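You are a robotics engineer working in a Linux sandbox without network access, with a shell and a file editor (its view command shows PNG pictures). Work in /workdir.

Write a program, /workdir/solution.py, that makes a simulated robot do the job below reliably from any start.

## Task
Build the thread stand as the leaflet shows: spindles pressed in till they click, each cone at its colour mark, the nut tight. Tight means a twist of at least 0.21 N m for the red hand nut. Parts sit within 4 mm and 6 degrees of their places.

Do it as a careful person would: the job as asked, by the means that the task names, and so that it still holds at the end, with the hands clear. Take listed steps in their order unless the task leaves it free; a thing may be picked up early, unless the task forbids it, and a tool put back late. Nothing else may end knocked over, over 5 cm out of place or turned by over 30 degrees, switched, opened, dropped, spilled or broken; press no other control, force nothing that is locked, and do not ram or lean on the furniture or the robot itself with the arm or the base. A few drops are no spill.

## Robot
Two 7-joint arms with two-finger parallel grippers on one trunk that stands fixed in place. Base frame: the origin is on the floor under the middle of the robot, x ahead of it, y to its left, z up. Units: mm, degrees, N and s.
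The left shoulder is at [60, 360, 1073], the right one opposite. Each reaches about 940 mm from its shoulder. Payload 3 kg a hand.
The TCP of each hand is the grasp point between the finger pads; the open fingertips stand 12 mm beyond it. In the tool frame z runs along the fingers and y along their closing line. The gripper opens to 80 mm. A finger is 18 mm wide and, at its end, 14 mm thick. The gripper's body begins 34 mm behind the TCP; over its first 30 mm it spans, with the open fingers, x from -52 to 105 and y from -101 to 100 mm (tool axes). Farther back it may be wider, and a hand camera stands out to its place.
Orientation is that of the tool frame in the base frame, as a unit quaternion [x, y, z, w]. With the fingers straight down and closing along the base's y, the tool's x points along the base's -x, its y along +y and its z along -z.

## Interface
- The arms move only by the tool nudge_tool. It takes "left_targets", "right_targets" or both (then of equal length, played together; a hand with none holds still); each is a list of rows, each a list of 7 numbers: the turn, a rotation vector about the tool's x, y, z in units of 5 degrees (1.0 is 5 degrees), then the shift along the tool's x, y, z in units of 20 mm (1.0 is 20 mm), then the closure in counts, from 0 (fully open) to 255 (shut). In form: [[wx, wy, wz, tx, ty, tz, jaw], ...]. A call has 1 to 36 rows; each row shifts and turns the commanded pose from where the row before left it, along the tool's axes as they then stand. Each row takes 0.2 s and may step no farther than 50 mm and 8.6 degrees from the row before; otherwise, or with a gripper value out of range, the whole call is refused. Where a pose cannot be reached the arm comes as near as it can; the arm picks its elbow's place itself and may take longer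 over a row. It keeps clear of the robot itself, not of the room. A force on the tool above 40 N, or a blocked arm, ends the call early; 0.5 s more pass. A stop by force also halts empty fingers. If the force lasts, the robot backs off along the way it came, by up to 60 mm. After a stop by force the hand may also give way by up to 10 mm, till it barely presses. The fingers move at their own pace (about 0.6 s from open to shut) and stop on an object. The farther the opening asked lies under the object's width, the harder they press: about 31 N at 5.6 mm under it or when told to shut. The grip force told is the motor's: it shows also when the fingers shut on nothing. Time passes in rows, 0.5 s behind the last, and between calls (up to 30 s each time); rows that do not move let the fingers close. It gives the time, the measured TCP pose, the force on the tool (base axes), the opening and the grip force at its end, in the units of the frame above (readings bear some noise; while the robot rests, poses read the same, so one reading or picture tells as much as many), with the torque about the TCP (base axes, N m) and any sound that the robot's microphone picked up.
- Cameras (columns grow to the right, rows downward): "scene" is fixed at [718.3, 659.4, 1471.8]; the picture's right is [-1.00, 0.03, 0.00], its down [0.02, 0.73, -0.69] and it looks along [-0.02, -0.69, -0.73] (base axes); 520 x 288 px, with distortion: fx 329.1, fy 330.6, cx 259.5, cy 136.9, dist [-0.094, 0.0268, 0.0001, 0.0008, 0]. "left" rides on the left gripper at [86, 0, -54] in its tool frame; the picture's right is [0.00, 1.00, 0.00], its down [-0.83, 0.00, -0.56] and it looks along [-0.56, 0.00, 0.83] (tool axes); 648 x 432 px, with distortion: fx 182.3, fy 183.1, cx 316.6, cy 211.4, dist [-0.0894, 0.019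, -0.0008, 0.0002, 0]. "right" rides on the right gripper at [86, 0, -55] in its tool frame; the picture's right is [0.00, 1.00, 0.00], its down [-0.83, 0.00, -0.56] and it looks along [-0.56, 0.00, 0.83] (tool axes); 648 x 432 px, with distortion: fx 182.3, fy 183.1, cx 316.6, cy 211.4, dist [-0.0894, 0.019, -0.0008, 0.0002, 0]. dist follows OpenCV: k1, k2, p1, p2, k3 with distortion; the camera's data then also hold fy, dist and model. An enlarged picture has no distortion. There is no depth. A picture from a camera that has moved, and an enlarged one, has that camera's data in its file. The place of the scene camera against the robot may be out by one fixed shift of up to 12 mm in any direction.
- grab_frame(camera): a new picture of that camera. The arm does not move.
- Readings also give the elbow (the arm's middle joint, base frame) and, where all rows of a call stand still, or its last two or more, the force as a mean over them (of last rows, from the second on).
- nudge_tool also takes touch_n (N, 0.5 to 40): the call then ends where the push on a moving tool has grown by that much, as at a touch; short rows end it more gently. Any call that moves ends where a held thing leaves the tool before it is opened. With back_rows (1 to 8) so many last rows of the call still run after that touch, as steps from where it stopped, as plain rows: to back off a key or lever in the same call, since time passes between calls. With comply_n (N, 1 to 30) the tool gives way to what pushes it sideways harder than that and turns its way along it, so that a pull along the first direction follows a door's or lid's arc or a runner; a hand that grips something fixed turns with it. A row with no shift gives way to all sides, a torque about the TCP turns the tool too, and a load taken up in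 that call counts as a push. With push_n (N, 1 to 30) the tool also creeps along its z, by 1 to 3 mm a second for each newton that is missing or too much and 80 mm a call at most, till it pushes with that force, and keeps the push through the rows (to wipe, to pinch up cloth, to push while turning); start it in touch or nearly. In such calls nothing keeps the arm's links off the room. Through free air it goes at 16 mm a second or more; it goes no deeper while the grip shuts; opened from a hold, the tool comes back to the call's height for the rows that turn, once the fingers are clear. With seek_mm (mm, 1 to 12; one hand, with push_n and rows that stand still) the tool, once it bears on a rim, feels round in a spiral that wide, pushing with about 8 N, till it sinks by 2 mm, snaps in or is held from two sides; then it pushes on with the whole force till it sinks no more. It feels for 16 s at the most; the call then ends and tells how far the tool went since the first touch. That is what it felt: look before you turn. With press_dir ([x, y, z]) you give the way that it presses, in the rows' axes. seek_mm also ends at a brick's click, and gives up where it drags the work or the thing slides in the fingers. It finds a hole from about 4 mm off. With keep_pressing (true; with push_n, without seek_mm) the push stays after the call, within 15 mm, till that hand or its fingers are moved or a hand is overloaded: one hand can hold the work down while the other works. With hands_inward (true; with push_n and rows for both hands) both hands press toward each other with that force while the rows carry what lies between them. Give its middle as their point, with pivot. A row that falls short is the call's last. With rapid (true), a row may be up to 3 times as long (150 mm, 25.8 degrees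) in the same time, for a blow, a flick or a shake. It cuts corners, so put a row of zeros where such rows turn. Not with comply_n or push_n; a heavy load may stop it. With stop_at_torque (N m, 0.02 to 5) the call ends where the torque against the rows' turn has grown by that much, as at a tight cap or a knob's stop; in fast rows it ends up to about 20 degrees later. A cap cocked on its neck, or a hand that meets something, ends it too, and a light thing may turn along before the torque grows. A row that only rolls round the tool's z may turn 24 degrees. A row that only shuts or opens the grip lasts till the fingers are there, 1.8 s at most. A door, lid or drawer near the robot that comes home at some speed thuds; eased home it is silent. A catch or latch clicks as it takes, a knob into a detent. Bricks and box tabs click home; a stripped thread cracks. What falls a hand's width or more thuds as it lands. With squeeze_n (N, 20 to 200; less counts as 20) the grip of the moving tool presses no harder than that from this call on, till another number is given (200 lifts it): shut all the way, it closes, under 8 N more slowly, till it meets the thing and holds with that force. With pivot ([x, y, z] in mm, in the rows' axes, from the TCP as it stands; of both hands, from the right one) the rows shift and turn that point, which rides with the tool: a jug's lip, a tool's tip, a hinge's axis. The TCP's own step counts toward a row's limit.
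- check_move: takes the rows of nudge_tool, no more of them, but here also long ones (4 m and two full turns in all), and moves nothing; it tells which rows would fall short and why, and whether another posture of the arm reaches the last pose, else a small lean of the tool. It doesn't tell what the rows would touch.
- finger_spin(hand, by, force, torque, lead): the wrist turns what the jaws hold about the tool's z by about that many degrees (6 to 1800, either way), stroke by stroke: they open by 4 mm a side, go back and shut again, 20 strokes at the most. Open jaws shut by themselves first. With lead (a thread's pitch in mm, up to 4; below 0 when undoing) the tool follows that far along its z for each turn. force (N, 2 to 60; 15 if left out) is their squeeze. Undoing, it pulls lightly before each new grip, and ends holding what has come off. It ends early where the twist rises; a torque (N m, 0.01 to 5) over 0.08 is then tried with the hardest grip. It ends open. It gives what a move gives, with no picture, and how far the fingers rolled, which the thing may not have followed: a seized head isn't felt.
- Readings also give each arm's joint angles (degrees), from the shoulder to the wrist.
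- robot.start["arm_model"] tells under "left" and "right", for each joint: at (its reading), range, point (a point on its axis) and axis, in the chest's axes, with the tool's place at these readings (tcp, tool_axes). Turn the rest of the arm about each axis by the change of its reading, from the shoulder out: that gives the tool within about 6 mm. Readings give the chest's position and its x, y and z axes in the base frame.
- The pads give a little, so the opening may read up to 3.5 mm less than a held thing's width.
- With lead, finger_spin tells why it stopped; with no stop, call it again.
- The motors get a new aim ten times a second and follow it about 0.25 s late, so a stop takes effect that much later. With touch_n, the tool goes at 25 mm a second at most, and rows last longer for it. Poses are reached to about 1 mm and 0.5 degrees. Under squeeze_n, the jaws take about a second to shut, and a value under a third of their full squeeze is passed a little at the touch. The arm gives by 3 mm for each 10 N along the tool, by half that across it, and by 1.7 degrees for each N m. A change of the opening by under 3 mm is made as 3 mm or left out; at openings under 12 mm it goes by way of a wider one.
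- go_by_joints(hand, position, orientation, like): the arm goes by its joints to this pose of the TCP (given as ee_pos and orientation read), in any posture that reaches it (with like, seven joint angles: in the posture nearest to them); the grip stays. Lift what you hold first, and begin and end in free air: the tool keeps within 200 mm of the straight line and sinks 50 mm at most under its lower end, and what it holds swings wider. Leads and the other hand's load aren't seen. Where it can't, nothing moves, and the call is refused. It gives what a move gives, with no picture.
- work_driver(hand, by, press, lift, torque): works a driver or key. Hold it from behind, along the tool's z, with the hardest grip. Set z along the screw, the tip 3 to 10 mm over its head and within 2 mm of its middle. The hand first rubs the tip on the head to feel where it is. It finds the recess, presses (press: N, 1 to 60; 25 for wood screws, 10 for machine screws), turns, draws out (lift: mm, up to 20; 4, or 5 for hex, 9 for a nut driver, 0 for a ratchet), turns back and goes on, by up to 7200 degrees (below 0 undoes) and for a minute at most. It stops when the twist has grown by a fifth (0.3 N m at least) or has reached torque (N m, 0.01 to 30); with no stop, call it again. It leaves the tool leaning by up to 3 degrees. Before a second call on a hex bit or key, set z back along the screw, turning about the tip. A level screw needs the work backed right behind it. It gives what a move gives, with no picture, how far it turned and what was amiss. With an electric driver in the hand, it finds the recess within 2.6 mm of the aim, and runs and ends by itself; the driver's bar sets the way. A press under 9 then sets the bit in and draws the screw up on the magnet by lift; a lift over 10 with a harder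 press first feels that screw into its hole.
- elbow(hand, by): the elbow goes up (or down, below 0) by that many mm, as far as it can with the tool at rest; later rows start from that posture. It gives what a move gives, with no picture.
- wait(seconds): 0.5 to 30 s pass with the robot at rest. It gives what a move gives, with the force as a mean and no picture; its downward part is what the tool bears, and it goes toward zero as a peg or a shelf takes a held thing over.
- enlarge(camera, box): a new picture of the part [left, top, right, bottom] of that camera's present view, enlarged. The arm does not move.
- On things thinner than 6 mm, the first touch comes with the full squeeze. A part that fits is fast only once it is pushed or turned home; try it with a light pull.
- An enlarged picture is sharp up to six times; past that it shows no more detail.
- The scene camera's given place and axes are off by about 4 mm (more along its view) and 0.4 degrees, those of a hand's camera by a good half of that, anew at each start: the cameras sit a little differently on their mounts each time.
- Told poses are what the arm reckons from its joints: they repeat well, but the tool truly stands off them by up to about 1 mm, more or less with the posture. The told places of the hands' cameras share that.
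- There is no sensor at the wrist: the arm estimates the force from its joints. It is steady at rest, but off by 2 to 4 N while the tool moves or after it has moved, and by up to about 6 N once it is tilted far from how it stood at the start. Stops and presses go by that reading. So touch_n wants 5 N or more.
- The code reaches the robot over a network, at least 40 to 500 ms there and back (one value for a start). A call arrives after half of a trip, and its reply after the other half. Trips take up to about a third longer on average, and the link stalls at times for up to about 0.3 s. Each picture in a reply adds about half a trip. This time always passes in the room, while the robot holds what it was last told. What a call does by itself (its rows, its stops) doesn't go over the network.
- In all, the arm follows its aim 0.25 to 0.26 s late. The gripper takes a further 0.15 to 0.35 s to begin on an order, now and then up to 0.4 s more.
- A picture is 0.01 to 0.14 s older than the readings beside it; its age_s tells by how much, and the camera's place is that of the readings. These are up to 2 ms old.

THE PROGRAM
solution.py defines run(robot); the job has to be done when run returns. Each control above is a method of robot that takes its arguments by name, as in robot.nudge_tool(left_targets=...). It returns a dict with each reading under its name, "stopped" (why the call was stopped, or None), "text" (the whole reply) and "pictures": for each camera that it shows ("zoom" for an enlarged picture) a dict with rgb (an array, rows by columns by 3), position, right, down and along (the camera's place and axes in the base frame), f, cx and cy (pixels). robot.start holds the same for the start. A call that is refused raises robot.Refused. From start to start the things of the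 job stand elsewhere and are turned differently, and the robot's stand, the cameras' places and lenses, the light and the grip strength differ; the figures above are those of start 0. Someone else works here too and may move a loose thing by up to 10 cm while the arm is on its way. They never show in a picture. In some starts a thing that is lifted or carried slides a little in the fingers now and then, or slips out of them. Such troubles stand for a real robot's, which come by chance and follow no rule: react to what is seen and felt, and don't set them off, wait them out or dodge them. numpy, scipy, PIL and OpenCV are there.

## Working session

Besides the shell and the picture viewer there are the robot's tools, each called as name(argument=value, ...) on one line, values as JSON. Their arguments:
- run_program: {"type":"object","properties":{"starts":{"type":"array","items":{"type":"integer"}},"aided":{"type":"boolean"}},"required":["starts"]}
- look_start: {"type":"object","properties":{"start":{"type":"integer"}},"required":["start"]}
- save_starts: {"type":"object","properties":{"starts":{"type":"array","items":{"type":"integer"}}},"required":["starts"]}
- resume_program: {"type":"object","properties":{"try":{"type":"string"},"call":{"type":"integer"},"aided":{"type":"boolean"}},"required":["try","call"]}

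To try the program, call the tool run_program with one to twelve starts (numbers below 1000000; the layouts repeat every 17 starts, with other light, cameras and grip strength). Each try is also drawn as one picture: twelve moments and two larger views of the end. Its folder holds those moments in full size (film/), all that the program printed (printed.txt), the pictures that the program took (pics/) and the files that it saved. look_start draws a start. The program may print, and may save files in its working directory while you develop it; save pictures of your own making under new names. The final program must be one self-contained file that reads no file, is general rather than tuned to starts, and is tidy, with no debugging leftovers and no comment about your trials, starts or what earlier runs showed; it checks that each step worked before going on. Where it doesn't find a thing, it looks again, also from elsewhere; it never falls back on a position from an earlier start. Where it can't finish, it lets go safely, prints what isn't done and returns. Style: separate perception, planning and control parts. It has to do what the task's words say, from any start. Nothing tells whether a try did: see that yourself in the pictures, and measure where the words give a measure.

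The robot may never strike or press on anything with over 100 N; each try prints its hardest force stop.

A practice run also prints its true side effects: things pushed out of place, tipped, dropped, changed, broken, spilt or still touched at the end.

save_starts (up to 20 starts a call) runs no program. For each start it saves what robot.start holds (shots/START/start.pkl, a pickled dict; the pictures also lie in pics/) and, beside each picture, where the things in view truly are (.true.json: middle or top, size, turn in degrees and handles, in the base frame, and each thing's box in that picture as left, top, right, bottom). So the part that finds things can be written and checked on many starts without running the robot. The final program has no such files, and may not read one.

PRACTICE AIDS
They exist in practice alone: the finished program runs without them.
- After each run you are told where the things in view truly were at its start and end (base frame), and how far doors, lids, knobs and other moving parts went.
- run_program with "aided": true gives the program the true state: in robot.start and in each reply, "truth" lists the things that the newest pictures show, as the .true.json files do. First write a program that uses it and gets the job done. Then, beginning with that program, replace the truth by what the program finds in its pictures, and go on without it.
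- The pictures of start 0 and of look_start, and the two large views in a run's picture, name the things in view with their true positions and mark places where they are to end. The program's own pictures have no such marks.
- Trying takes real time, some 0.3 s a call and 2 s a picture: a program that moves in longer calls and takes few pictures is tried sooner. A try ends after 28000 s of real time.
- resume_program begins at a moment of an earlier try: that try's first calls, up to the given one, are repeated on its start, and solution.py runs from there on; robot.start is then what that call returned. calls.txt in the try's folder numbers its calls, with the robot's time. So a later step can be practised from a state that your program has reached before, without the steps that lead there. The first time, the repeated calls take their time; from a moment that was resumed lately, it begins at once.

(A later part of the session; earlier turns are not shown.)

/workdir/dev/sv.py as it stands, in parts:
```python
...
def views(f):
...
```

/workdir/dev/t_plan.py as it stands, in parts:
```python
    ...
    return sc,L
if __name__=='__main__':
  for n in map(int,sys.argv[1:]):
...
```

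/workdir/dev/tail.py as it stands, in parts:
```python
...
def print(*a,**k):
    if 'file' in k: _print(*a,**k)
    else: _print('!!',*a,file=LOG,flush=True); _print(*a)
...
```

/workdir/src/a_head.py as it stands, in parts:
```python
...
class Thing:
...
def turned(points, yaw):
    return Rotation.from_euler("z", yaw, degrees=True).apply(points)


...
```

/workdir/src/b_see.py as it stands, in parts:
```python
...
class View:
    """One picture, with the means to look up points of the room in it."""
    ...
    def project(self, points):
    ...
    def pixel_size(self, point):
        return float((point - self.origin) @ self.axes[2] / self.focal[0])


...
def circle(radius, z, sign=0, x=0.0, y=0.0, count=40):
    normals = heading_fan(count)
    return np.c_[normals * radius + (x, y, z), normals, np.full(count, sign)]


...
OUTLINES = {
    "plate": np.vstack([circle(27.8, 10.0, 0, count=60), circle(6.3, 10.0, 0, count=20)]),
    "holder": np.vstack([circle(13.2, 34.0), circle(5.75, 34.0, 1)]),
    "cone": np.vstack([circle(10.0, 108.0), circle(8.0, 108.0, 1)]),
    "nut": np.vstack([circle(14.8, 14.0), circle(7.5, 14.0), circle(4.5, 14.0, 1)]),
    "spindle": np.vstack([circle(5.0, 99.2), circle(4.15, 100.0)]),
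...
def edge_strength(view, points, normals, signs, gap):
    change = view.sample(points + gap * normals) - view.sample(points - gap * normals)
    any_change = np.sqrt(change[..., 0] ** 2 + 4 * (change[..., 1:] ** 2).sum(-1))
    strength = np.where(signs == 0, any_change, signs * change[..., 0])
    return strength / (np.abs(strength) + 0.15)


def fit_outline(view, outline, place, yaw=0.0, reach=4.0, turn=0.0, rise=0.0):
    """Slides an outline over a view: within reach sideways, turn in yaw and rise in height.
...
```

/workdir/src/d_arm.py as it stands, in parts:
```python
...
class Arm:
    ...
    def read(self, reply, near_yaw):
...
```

```bash
cd /workdir && L=runs/012_start0/log.txt; sed -n '/^STEP 16/,$p' $L | cut -c1-170 | head -48; tail -1 $L; grep -c '!!' $L; grep '!!' $L
```

```text
STEP 16 calls 359 time 727.1
==== ('mast',)
    360 l [ 480.  440. 1060.    0.   20.] e [-0.7 -1.8  0.3  0.2 -0.1] F [ 0.7 -0.9  2.3] T 0.04 g 56.4  
PICK mast [ 839.1 -236.   745. ] Grip(side='right', lean=30, behind=0, above=180) [ 839.1 -236.   925.    -7.9   30. ] -> [810.7  13.4 932.    0.2  30. ]
    361 r grip 32 32.0 [ 480.8 -440.3 1060.6    0.    19.8] F [-1.4 -1.  -0.7] 
    362 r [ 839.1 -236.   986.7   -7.9   30. ] e [-0.7  0.2 -0.8  0.  -0. ] F [-0.5 -0.2 -0.6] T 0.03 g 32.0  
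  survey 90 p0 h0 s1 c0 n1 b1 m1
  see 91 mast [ 839.1 -236.   745. ] d [-0.  -0.8  0. ] yaw -7.8 q 0.61 [([839.0, -237.0], [745.0, 958.0], -98.0, 0)]
    365 r [ 839.  -236.8  986.7   -7.8   30. ] e [ 0.2  0.2  0.3 -0.1 -0. ] F [-1.   1.  -0.6] T -0.19 g 32.0  
    366 r [ 839.2 -236.6  925.    -7.8   30. ] e [-0.3  0.3  0.3 -0.1 -0. ] F [-1.5 -0.5  0.7] T 0.1 g 32.0 touch 
    367 r grip 0.0 15.8 [ 838.9 -236.3  925.4   -7.8   30. ] F [-1.5 -0.6  1. ] 
    368 r [ 839.2 -236.6  970.    -7.8   30. ] e [-0.6  0.   0.6 -0.1 -0. ] F [-0.7  0.3 -2.1] T 0.15 g 15.8  
    369 r [788.5  13.3 978.3   0.2  30. ] e [-0.9  0.1 -0.3  0.3 -0.2] F [-0.4 -0.8 -1.3] T 0.15 g 15.8  
  see 92 socket [810.7  13.4 740. ] d [-0.2  0.3  0. ] yaw 0.2 q 0.66 [([803.0, 13.0], [740.0, 784.0], -90.0, 0)]
    371 r [810.4  13.7 976.3   0.2  30. ] e [ 0.3  0.1  0.3 -0.1  0.4] F [-1.8 -0.7 -2. ] T -0.02 g 15.8  
  see 93 mast [812.2  12.6 796.3] d [-2.7  1.3  0. ] yaw -0.4 q 0.51 [([811.0, 13.0], [796.0, 1009.0], -90.0, 1)]
    373 r [813.   12.4 969.3   0.2  30. ] e [-0.5  0.1 -0.4 -0.2 -0.1] F [ 0.5  0.2 -1.6] T 0.04 g 15.8  
    374 r [813.2  11.7 969.3   0.2  30. ] e [ 0.3 -0.6  0.5 -0.2 -0.1] F [-0.7  0.  -3.4] T 0.08 g 15.8  
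    375 r [813.2  11.7 969.3   0.2  30. ] e [-0.6  0.6  0.1 -0.1 -0.1] F [-1.  -0.7 -1.6] T 0.0 g 15.8  
    376 r [813.2  11.8 969.3   0.2  30. ] e [ 0.6  0.1 -0.2 -0.1 -0.1] F [-1.5  0.1 -2.5] T 0.0 g 15.8  
    377 r [813.8  11.9 929.3   0.2  30. ] e [ 0.2  0.3 35.2 -0.1 -0.1] F [-0.9 -0.4  0.2] T -0.03 g 15.8 touch ['stopped in row 5 (right hand): the force on the tool chan
    378 r [813.8  11.9 929.3   0.2  30. ] e [ 0.1  0.4 35.2 -0.2 -0.1] F [-0.8 -0.6  0.2] T -0.04 g 15.8 touch ['stopped in row 3 (right hand): the force on the tool chan
    379 r [813.9  12.3 969.3   0.1  29.9] e [ 0.  -0.5 -0.8  0.1 -0. ] F [-0.5 -0.1 -2.6] T -0.05 g 15.8  
  see 94 mast [811.2  11.9 788.2] d [2.8 0.  0. ] yaw 0.4 q 0.51 [([814.0, 11.0], [788.0, 1001.0], -90.0, 0)]
    381 r [810.2  12.4 969.3   0.2  30. ] e [-0.3 -0.3  0.1  0.4 -0.1] F [ 0.7  0.4 -2.9] T -0.05 g 15.8  
    382 r [810.5  11.8 969.3   0.2  30. ] e [ 0.4  0.4 -0.2  0.4 -0.1] F [ 0.  -0.6 -1.4] T 0.03 g 15.8  
    383 r [810.5  11.8 969.3   0.2  30. ] e [-0.2 -0.6  0.3  0.4 -0.1] F [-0.7 -0.4 -2.2] T 0.15 g 15.8  
    384 r [810.5  11.8 969.3   0.2  30. ] e [-0.2  0.5  0.4  0.4 -0.1] F [-0.4 -0.3 -1.4] T 0.05 g 15.8  
    385 r [810.3  12.3 929.3   0.2  30. ] e [ 0.5  0.2  7.1  0.4 -0.1] F [-1.3  0.  -0.4] T 0.11 g 15.8 touch ['stopped in row 17 (right hand): the force on the tool chan
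    386 r [810.3  12.3 929.3   0.2  30. ] e [-0.1  0.4  7.2 -0.1  0.2] F [-1.4 -0.5 -0.1] T 0.03 g 15.8 touch ['stopped in row 4 (right hand): the force on the tool chang
    387 r [810.2  12.7 969.3   0.2  30.1] e [ 0.1 -0.2 -0.5  0.   0. ] F [-0.6 -0.1 -2.2] T -0.03 g 15.8  
    388 r [811.5  12.4 969.3   0.2  30. ] e [-0.2 -0.1  0.3 -0.1  0.2] F [-3.  -1.  -2.1] T 0.03 g 15.8  
    389 r [811.   11.8 969.3   0.2  30. ] e [ 0.4 -0.1  0.  -0.1  0.2] F [-1.6 -0.1 -1.6] T 0.03 g 15.8  
    390 r [811.   11.8 969.3   0.2  30. ] e [-0.5 -0.  -0.1 -0.1  0.2] F [-1.6  0.  -2.9] T 0.09 g 15.8  
    391 r [811.   11.8 969.3   0.2  30. ] e [ 0.3 -0.1 -0.7 -0.1  0.2] F [-2.   0.  -2.3] T -0.1 g 15.8  
    392 r [811.3  11.7 929.3   0.2  30. ] e [ 0.3  0.1 35.1  0.   0.2] F [-1.2 -0.9 -0.6] T 0.18 g 15.8 touch ['stopped in row 5 (right hand): the force on the tool chang
    393 r [811.3  11.7 929.3   0.2  30. ] e [ 0.5 -0.3 35.2 -0.   0. ] F [-0.5 -0.4  0.1] T 0.12 g 15.8 touch ['stopped in row 3 (right hand): the force on the tool chang
    394 r [811.8  11.4 969.3   0.2  30. ] e [-0.9  0.3 -0.4  0.  -0.1] F [-1.5  0.6 -2.2] T -0.03 g 15.8  
    395 r [808.9  12.4 969.3   0.2  30. ] e [ 0.2  0.5  0.5 -0.  -0.1] F [-1.3 -0.6 -2.1] T 0.14 g 15.8  
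    396 r [809.1  12.9 929.3   0.2  30. ] e [ 0.   0.  35.1 -0.  -0.1] F [-1.8 -0.8 -0.9] T 0.11 g 15.8 touch ['stopped in row 5 (right hand): the force on the tool chang
    397 r [809.1  12.9 929.3   0.2  30. ] e [-0.1 -1.  35.3 -0.1 -0.1] F [-1.5 -0.1 -0.8] T 0.06 g 15.8 touch ['stopped in row 3 (right hand): the force on the tool chang
    398 r [809.   11.9 969.3   0.2  29.9] e [ 0.2  0.5 -0.8  0.  -0. ] F [-1.4  0.3 -2.9] T -0.01 g 15.8  
    399 r [810.2  13.7 969.3   0.2  30. ] e [-0.   0.4  0.  -0.  -0.1] F [-0.5 -1.1 -2. ] T -0.08 g 15.8  
    400 r [810.2  14.1 929.3   0.2  30. ] e [-0.1 -0.1  7.1  0.4  0.2] F [-0.6  0.1 -0.8] T 0.04 g 15.8 touch ['stopped in row 17 (right hand): the force on the tool chan
    401 r [810.2  14.1 929.3   0.2  30. ] e [-0.1 -0.6  7.1  0.   0.2] F [-0.8  0.  -0.1] T 0.08 g 15.8 touch ['stopped in row 3 (right hand): the force on the tool chang
    402 r [810.1  13.5 969.3   0.3  30.1] e [-0.2  0.4 -0.4  0.   0. ] F [-1.8 -0.1 -2.2] T 0.04 g 15.8  
    403 r [810.3  11.1 969.3   0.2  30. ] e [-0.3 -0.2  0.4  0.   0.2] F [-0.6 -0.3 -2. ] T 0.02 g 15.8  
    404 r [810.   10.9 929.3   0.2  30. ] e [ 0.4  0.6 35.   0.  -0.4] F [-0.2 -0.5 -1. ] T 0.17 g 15.8 touch ['stopped in row 5 (right hand): the force on the tool chang
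END 420 829.1 real 683
0
```

```bash
cd /workdir && cat > dev/vw.py <<'EOF'
import glob,pickle,time,sys,os
exec(''.join(open(f'/workdir/src/{n}.py').read() for n in ('a_head','b_see')))
np.set_printoptions(precision=2,suppress=True,linewidth=220)
def load(run): return pickle.load(open(glob.glob(f'/workdir/runs/{run}_*/views.pkl')[0],'rb'))
def mk(e):
    p=dict(e['pic']); p['rgb']=cv2.imdecode(p['rgb'],1); v=View(p,e['origin'],e['axes'],e['wood']); v.rgb=p['rgb']; v.e=e
    if 'thing' in e: v.thing=Thing(**{k:x for k,x in e['thing'].items() if k in Thing.__dataclass_fields__})
    return v
def draw(v,outline=None,place=None,yaw=0,label=''):
    im=v.rgb[:,:,::-1].copy()
    if outline is not None:
        for u,w in v.project(turned(outline[:,:3],yaw)+place): cv2.circle(im,(int(u*8),int(w*8)),8,(0,0,255),-1,cv2.LINE_AA,3)
    cv2.putText(im,label,(3,16),0,0.6,(0,255,255),1); return im
def sheet(ims,cols,W=432):
    ims=[cv2.resize(i,(W,W*2//3),interpolation=cv2.INTER_AREA) for i in ims]
    while len(ims)%cols: ims.append(0*ims[0])
    cv2.imwrite('/workdir/tmp/m.png',np.vstack([np.hstack(ims[i:i+cols]) for i in range(0,len(ims),cols)]))
if __name__=='__main__' and len(sys.argv)>3:
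    E=load(sys.argv[1]); ims=[]
    for i in sys.argv[3:]:
        v=mk(E[int(i)])
        if os.environ.get('O') and hasattr(v,'thing'):
            t=v.thing; p,y,q=fit_outline(v,OUTLINES[t.kind],t.place,t.yaw,6,3 if t.kind in('bar','mast') else 0); ims.append(draw(v,OUTLINES[t.kind],p,y,'%s q%.2f'%(i,q)))
        else: ims.append(draw(v,label=i))
    sheet(ims,int(sys.argv[2]),int(os.environ.get('W',432)))
EOF
O=1 W=600 python3 dev/vw.py 012 2 91 92 93 94; grep -A0 '  see' runs/012_start0/log.txt | awk '{print $3}' | sort | uniq -c | tr '\n' ' '; grep '  see' runs/012_start0/log.txt | sed -n '29,75p' | cut -c1-140 | sed 's/yaw [-0-9.]* //; s/^  see//'
```

```text
     72        2 blue       4 boss       4 cone      13 holder       3 mast      12 plate       2 red       5 socket      24 spindle       2 white       2 yellow  40 plate [ 720.7 -304.   740. ] d [-0.8 -0.3  0. ] q 0.68 [([720.0, -304.0], [740.0, 750.0], -96.0, 0)]
 41 spindle [811.  -38.6 756. ] d [0.9 0.4 0. ] q 0.73 []
 42 plate [812.  -38.1 867.6] d [0.3 0.2 0. ] q 0.65 [([812.0, -38.0], [867.0, 878.0], -71.0, 1)]
 43 plate [811.9 -38.2 770. ] d [-1.2 -0.   0. ] q 0.61 [([812.0, -38.0], [772.0, 782.0], -71.0, 0)]
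 45 plate [ 635.9 -297.3  740. ] d [-0.6  0.2  0. ] q 0.74 [([636.0, -297.0], [740.0, 750.0], -88.0, 0)]
 46 spindle [ 811.3 -110.6  756. ] d [1.4 0.5 0. ] q 0.69 [([812.0, -110.0], [756.0, 856.0], -87.0, 1)]
 47 plate [ 811.9 -110.   867.9] d [0.1 0.1 0. ] q 0.75 [([812.0, -110.0], [868.0, 878.0], -19.0, 0)]
 48 plate [ 812.7 -110.1  770. ] d [-0.2 -0.   2.2] q 0.64 [([812.0, -110.0], [772.0, 782.0], -19.0, 0)]
 50 holder [710.2  57.1 740. ] d [-0.5 -0.2  0. ] q 0.77 [([709.0, 57.0], [740.0, 774.0], -94.0, 0)]
 51 spindle [810.2 137.4 756. ] d [ 1.6 -0.4  0. ] q 0.75 []
 52 holder [811.7 136.9 868. ] d [-2.2  0.4 -2.2] q 0.62 [([811.0, 137.0], [868.0, 902.0], -84.0, 0)]
 53 holder [811.8 136.3 862.1] d [ 0.4 -0.2  0. ] q 0.53 [([813.0, 136.0], [864.0, 899.0], -85.0, 1)]
 54 holder [811.8 137.  780. ] d None  q 0.40 [([811.0, 138.0], [782.0, 816.0], -85.0, 0)]
 56 holder [663.4 -50.7 740. ] d [-0.3 -0.2  0. ] q 0.74 [([663.0, -51.0], [740.0, 774.0], -113.0, 0)]
 57 spindle [810.5  65.4 756. ] d [1.8 1.  0. ] q 0.79 []
 58 holder [812.3  67.  867.7] d [-0.   0.1  0. ] q 0.69 [([812.0, 67.0], [868.0, 902.0], -77.0, 0)]
 59 holder [812.3  66.4 780. ] d None  q 0.22 [([811.0, 66.0], [782.0, 816.0], -77.0, 0)]
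 61 holder [660.  133.5 740. ] d [-0.3 -0.6  0. ] q 0.75 [([660.0, 133.0], [740.0, 774.0], -86.0, 0)]
 62 spindle [811.  -38.6 756. ] d [0.8 2.4 0. ] q 0.77 []
 63 holder [811.5 -36.6 867.6] d [ 0.2 -0.1  0. ] q 0.65 [([812.0, -37.0], [869.0, 903.0], -126.0, 0)]
 64 holder [811.8 -36.2 780. ] d None  q 0.25 [([812.0, -37.0], [782.0, 816.0], -127.0, 0)]
 66 holder [ 681.4 -119.8  740. ] d [-0.2  0.   0. ] q 0.68 [([681.0, -120.0], [740.0, 774.0], -111.0, 0)]
 67 spindle [ 811.3 -110.6  756. ] d [1.4 1.2 0. ] q 0.79 [([812.0, -110.0], [756.0, 856.0], -87.0, 1)]
 68 holder [ 812.4 -109.5  867.9] d [-0.3  0.   0. ] q 0.61 [([812.0, -110.0], [868.0, 902.0], -111.0, 0)]
 69 holder [ 812.7 -109.4  780. ] d None  q 0.45 [([812.0, -111.0], [782.0, 816.0], -112.0, 0)]
 71 yellow cone [684.1 206.3 740. ] d [ 0.  -0.5  0. ] q 0.72 [([684.0, 206.0], [740.0, 848.0], -89.0, 0)]
 72 spindle [ 811.3 -110.6  756. ] d [2.  0.1 0. ] q 0.70 [([812.0, -111.0], [756.0, 856.0], -87.0, 1)]
 73 cone [ 813.5 -111.   867.7] d None  q 0.45 [([812.0, -110.0], [772.0, 782.0], -19.0, 0), ([812.0, -111.0], [782.0, 816.0], -112.0, 
 74 yellow cone [ 813.2 -110.5  780. ] d [-0.7 -0.3  4.3] q 0.78 [([812.0, -111.0], [782.0, 890.0], -109.0, 0)]
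 76 blue cone [832.7 333.5 740. ] d [-0.4 -0.6  0. ] q 0.70 [([832.0, 333.0], [740.0, 848.0], -119.0, 0)]
 77 spindle [811.  -38.6 756. ] d [1.9 1.9 0. ] q 0.71 []
 78 cone [813.1 -36.3 867.6] d None  q 0.48 [([812.0, -37.0], [782.0, 816.0], -127.0, 0), ([813.0, -36.0], [867.0, 976.0], -148.0, 1), 
 79 blue cone [812.9 -36.7 780. ] d [-0.3  0.   4.1] q 0.78 [([811.0, -36.0], [782.0, 890.0], -148.0, 0)]
 81 white cone [816.8 243.4 740. ] d [ 0.1 -0.5  0. ] q 0.65 [([817.0, 243.0], [740.0, 848.0], -86.0, 0)]
 82 spindle [810.5  65.4 756. ] d [ 2.1 -0.1  0. ] q 0.71 []
 83 cone [812.8  65.1 868.1] d [ 0.3 -0.2  0. ] q 0.54 [([812.0, 65.0], [868.0, 976.0], -161.0, 0), ([811.0, 66.0], [772.0, 7
 84 white cone [812.7  65.3 780. ] d [-1.  -0.4  3.8] q 0.73 [([811.0, 65.0], [782.0, 890.0], -161.0, 0)]
 86 red cone [603.2 299.7 740. ] d [ 0.4 -0.3  0. ] q 0.68 [([603.0, 299.0], [740.0, 848.0], -64.0, 0)]
 87 spindle [810.2 137.4 756. ] d [2.6 0.1 0. ] q 0.74 []
 88 cone [812.4 137.7 867.8] d None  q 0.44 [([811.0, 137.0], [772.0, 782.0], -60.0, 0), ([812.0, 137.0], [868.0, 976.0], -19.0, 0), ([
 89 red cone [812.8 137.5 780. ] d [ 1.4 -0.1  4.1] q 0.82 [([813.0, 136.0], [782.0, 890.0], -19.0, 0)]
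 91 mast [ 839.1 -236.   745. ] d [-0.  -0.8  0. ] q 0.61 [([839.0, -237.0], [745.0, 958.0], -98.0, 0)]
 92 socket [810.7  13.4 740. ] d [-0.2  0.3  0. ] q 0.66 [([803.0, 13.0], [740.0, 784.0], -90.0, 0)]
 93 mast [812.2  12.6 796.3] d [-2.7  1.3  0. ] q 0.51 [([811.0, 13.0], [796.0, 1009.0], -90.0, 1)]
 94 mast [811.2  11.9 788.2] d [2.8 0.  0. ] q 0.51 [([814.0, 11.0], [788.0, 1001.0], -90.0, 0)]
```

View /workdir/tmp/m.png

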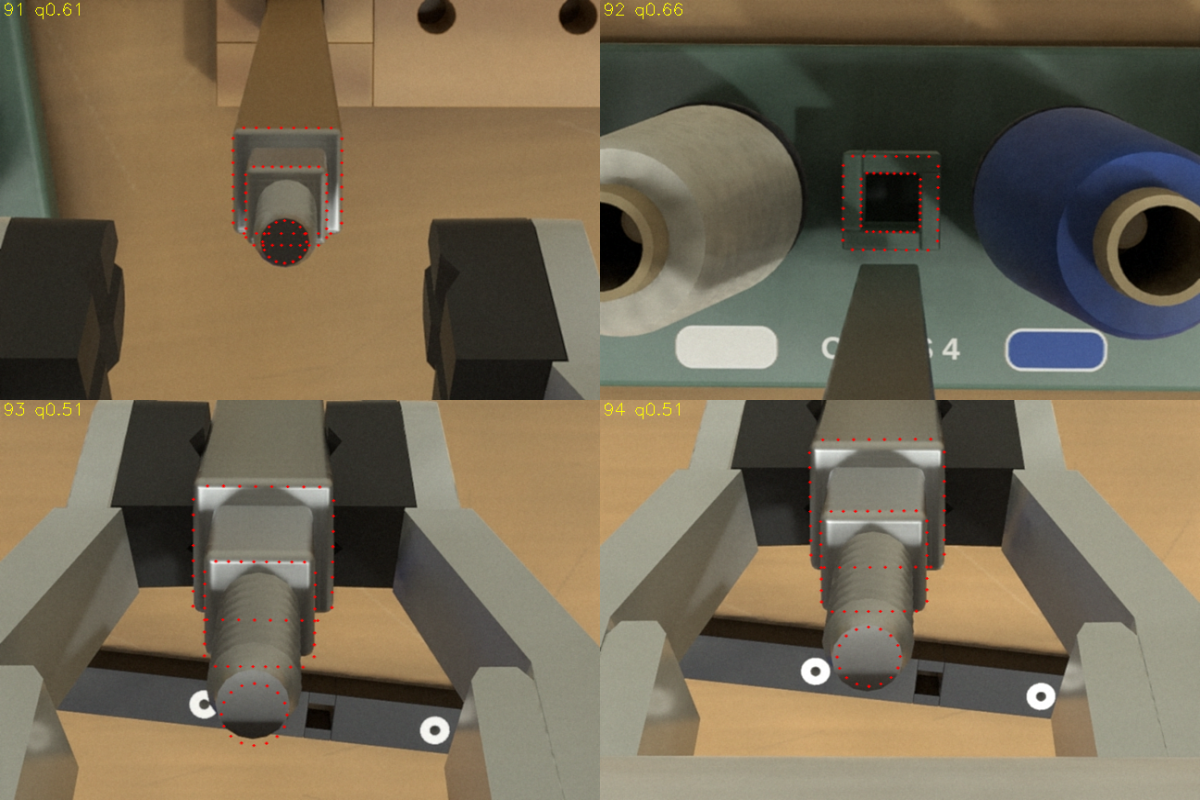

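```bash
cd /workdir && cat > tmp/a.py <<'EOF'
import sys; sys.argv=['x']
exec(open('dev/vw.py').read())
from scipy.optimize import minimize
E=load('012')
def ring(v,c,r,z,sign):
    def cost(p):
        o=circle(p[2],0,sign,count=90); return -edge_strength(v,(o[:,:3]+[p[0],p[1],z])[None],o[None,:,3:6],o[:,6],1.2*v.pixel_size(np.array([*c[:2],z]))).mean()
    best=min(((cost(p),p) for p in itertools.product(c[0]+np.arange(-2,2.1,.2),c[1]+np.arange(-1.2,1.3,.2),r+np.arange(-.6,.61,.15))),key=lambda t:t[0])
    m=minimize(cost,best[1],method='Nelder-Mead',options=dict(initial_simplex=np.array(best[1])+np.vstack([np.zeros(3),np.eye(3)*.1]))); return np.r_[m.x,-m.fun]
for ids,H,rings in (((40,45,42,47),10,((27.8,0),(6.5,0),(5.75,1))),((50,56,61,58,63),34,((13.2,0),(5.75,1))),((71,76,73,78,83,88,79),108,((10,0),(8,1))),((10,15,12,41,57),100,((4.15,0),(5,0))),((11,16),32,((12,0),(5.3,1),(6.5,0)))):
    for i in ids:
        v=mk(E[i]); t=v.thing; z=t.place[2]+H+(2 if i==79 else 0)
        p=fit_outline(v,OUTLINES[t.kind],t.place,0,6,0,6)[0]; s=p+[0,0,H]-v.origin; c=v.origin+s*(z-v.origin[2])/s[2]
        print(i,t.kind,'dist %.0f'%(v.origin[2]-z),*[ring(v,c,r,z,sg)-[*c[:2],0,0] for r,sg in rings])
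EOF
python3 tmp/a.py; O=1 python3 dev/vw.py 012 3 42 43 52 54 59 73 11 74 12
```

```text
40 plate dist 109 [ 0.49  0.21 27.83  0.74] [-0.3  -0.1   6.27  0.63] [0.66 0.22 5.53 0.78]
45 plate dist 125 [ 0.34 -0.08 27.81  0.8 ] [ 0.48 -0.67  5.92  0.73] [ 0.74 -0.58  5.97  0.66]
42 plate dist 88 [ 0.06 -0.07 27.5   0.72] [0.63 0.25 5.61 0.71] [0.83 0.43 5.86 0.44]
47 plate dist 104 [-0.32 -0.04 27.61  0.8 ] [-0.28 -0.05  6.66  0.69] [0.5  0.37 6.01 0.5 ]
50 holder dist 176 [ 0.05  0.03 13.38  0.74] [-0.03  0.06  5.6   0.85]
56 holder dist 125 [-0.    0.03 13.39  0.77] [-0.05  0.08  5.61  0.85]
61 holder dist 195 [ 0.05  0.   13.45  0.74] [-0.04 -0.03  5.58  0.82]
58 holder dist 88 [-0.01 -0.01 13.35  0.78] [-0.13  0.01  5.61  0.73]
63 holder dist 85 [ 0.01 -0.01 13.51  0.75] [-0.12 -0.01  5.7   0.75]
71 cone dist 116 [ 0.02 -0.02 10.19  0.81] [ 0.02 -0.02  8.19  0.86]
76 cone dist 114 [ 0.04  0.01 10.11  0.74] [ 0.06 -0.01  8.2   0.87]
73 cone dist 66 [-0.03  0.02 10.16  0.62] [ 0.05 -0.03  8.19  0.52]
78 cone dist 68 [-0.02  0.02 10.13  0.74] [ 0.06 -0.03  8.19  0.55]
83 cone dist 64 [-0.03 -0.02 10.09  0.78] [ 0.07 -0.04  8.19  0.54]
88 cone dist 63 [-0.03  0.01 10.14  0.69] [0.06 0.02 8.2  0.57]
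79 cone dist 114 [ 0.03 -0.03 10.15  0.67] [ 0.03 -0.02  8.2   0.88]
10 spindle dist 126 [-0.02 -0.01  3.99  0.67] [ 0.11 -0.22  5.    0.75]
15 spindle dist 120 [-0.05  0.01  3.96  0.79] [ 0.39 -0.07  4.99  0.68]
12 spindle dist 85 [-0.03 -0.01  4.04  0.81] [0.3  0.15 4.99 0.81]
41 spindle dist 112 [-0.01  0.    4.05  0.8 ] [0.09 0.02 5.   0.69]
57 spindle dist 136 [-0.    0.01  4.03  0.8 ] [-0.01 -0.03  5.02  0.84]
11 boss dist 197 [-0.06  0.07 11.55  0.6 ] [ 0.21 -0.09  4.97  0.71] [-0.13  0.13  6.44  0.7 ]
16 boss dist 187 [ 0.14  0.09 11.52  0.63] [0.25 0.11 5.18 0.74] [0.12 0.09 6.44 0.72]
```

View /workdir/tmp/m.png

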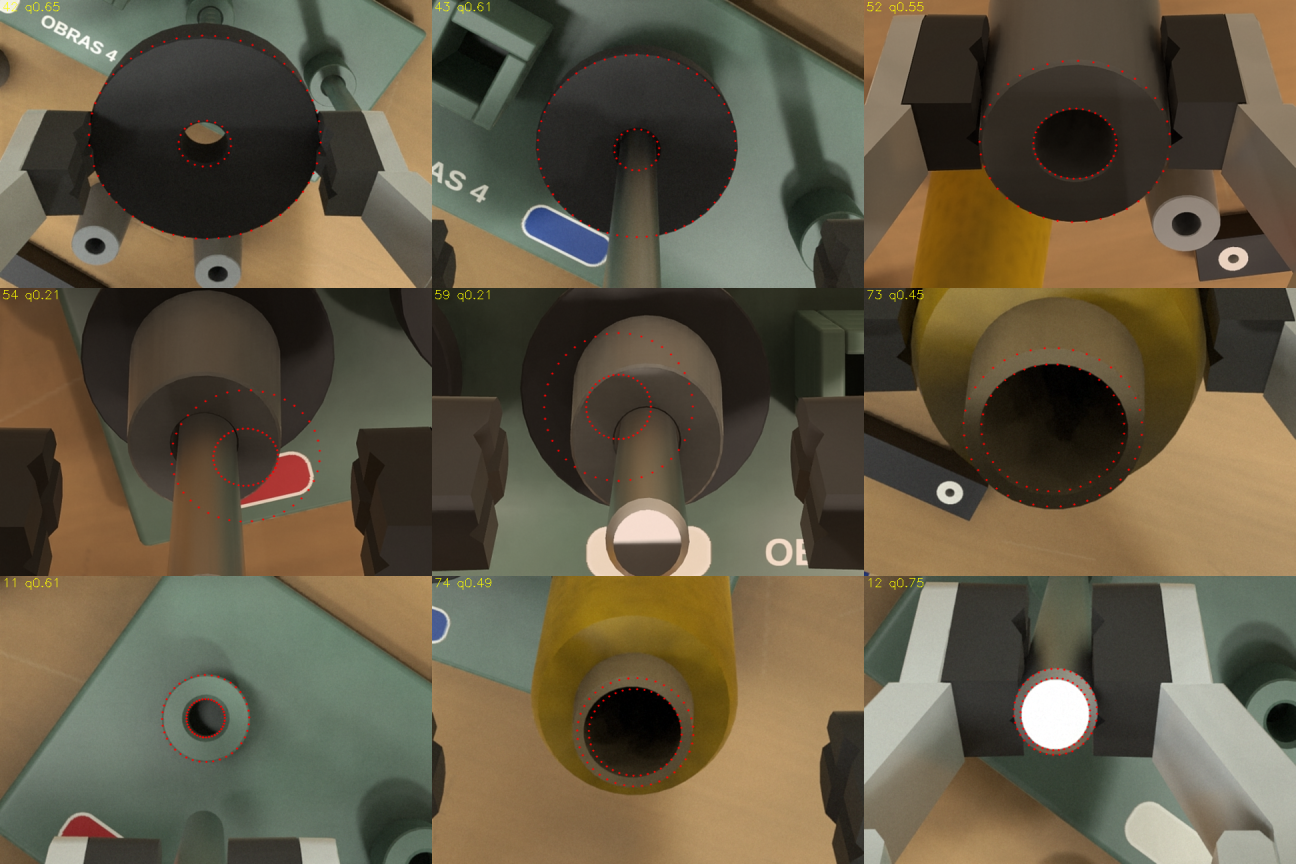

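```bash
cd /workdir && ls && wc -l src/*.py dev/*.py && cat dev/mk.sh
```

```text
__pycache__
dev
pics
runs
shots
solution.py
src
start0
tmp
   86 src/a_head.py
  362 src/b_see.py
  347 src/c_plan.py
  110 src/d_arm.py
  221 src/e_job.py
   44 dev/cal.py
   29 dev/chroma.py
   19 dev/e1.py
   15 dev/e2.py
   57 dev/fing.py
   25 dev/geo.py
   32 dev/lib0.py
   32 dev/lib1.py
   59 dev/lib2.py
   12 dev/mont.py
   19 dev/survey.py
   13 dev/sv.py
   37 dev/t_plan.py
   22 dev/t_survey.py
   81 dev/tail.py
   25 dev/vw.py
 1647 total
#!/bin/bash
# usage: mk.sh [RESUME=path] [ONLY=list] [EXTRA=file]   (env)
cd /workdir
cat src/a_head.py src/b_see.py src/c_plan.py src/d_arm.py src/e_job.py > solution.py
if [ -z "$FINAL" ]; then
cat dev/tail.py >> solution.py
echo "RESUME='${RESUME}'; ONLY=[${ONLY}]" >> solution.py
[ -n "$EXTRA" ] && cat $EXTRA >> solution.py
fi
python3 -m py_compile solution.py
```

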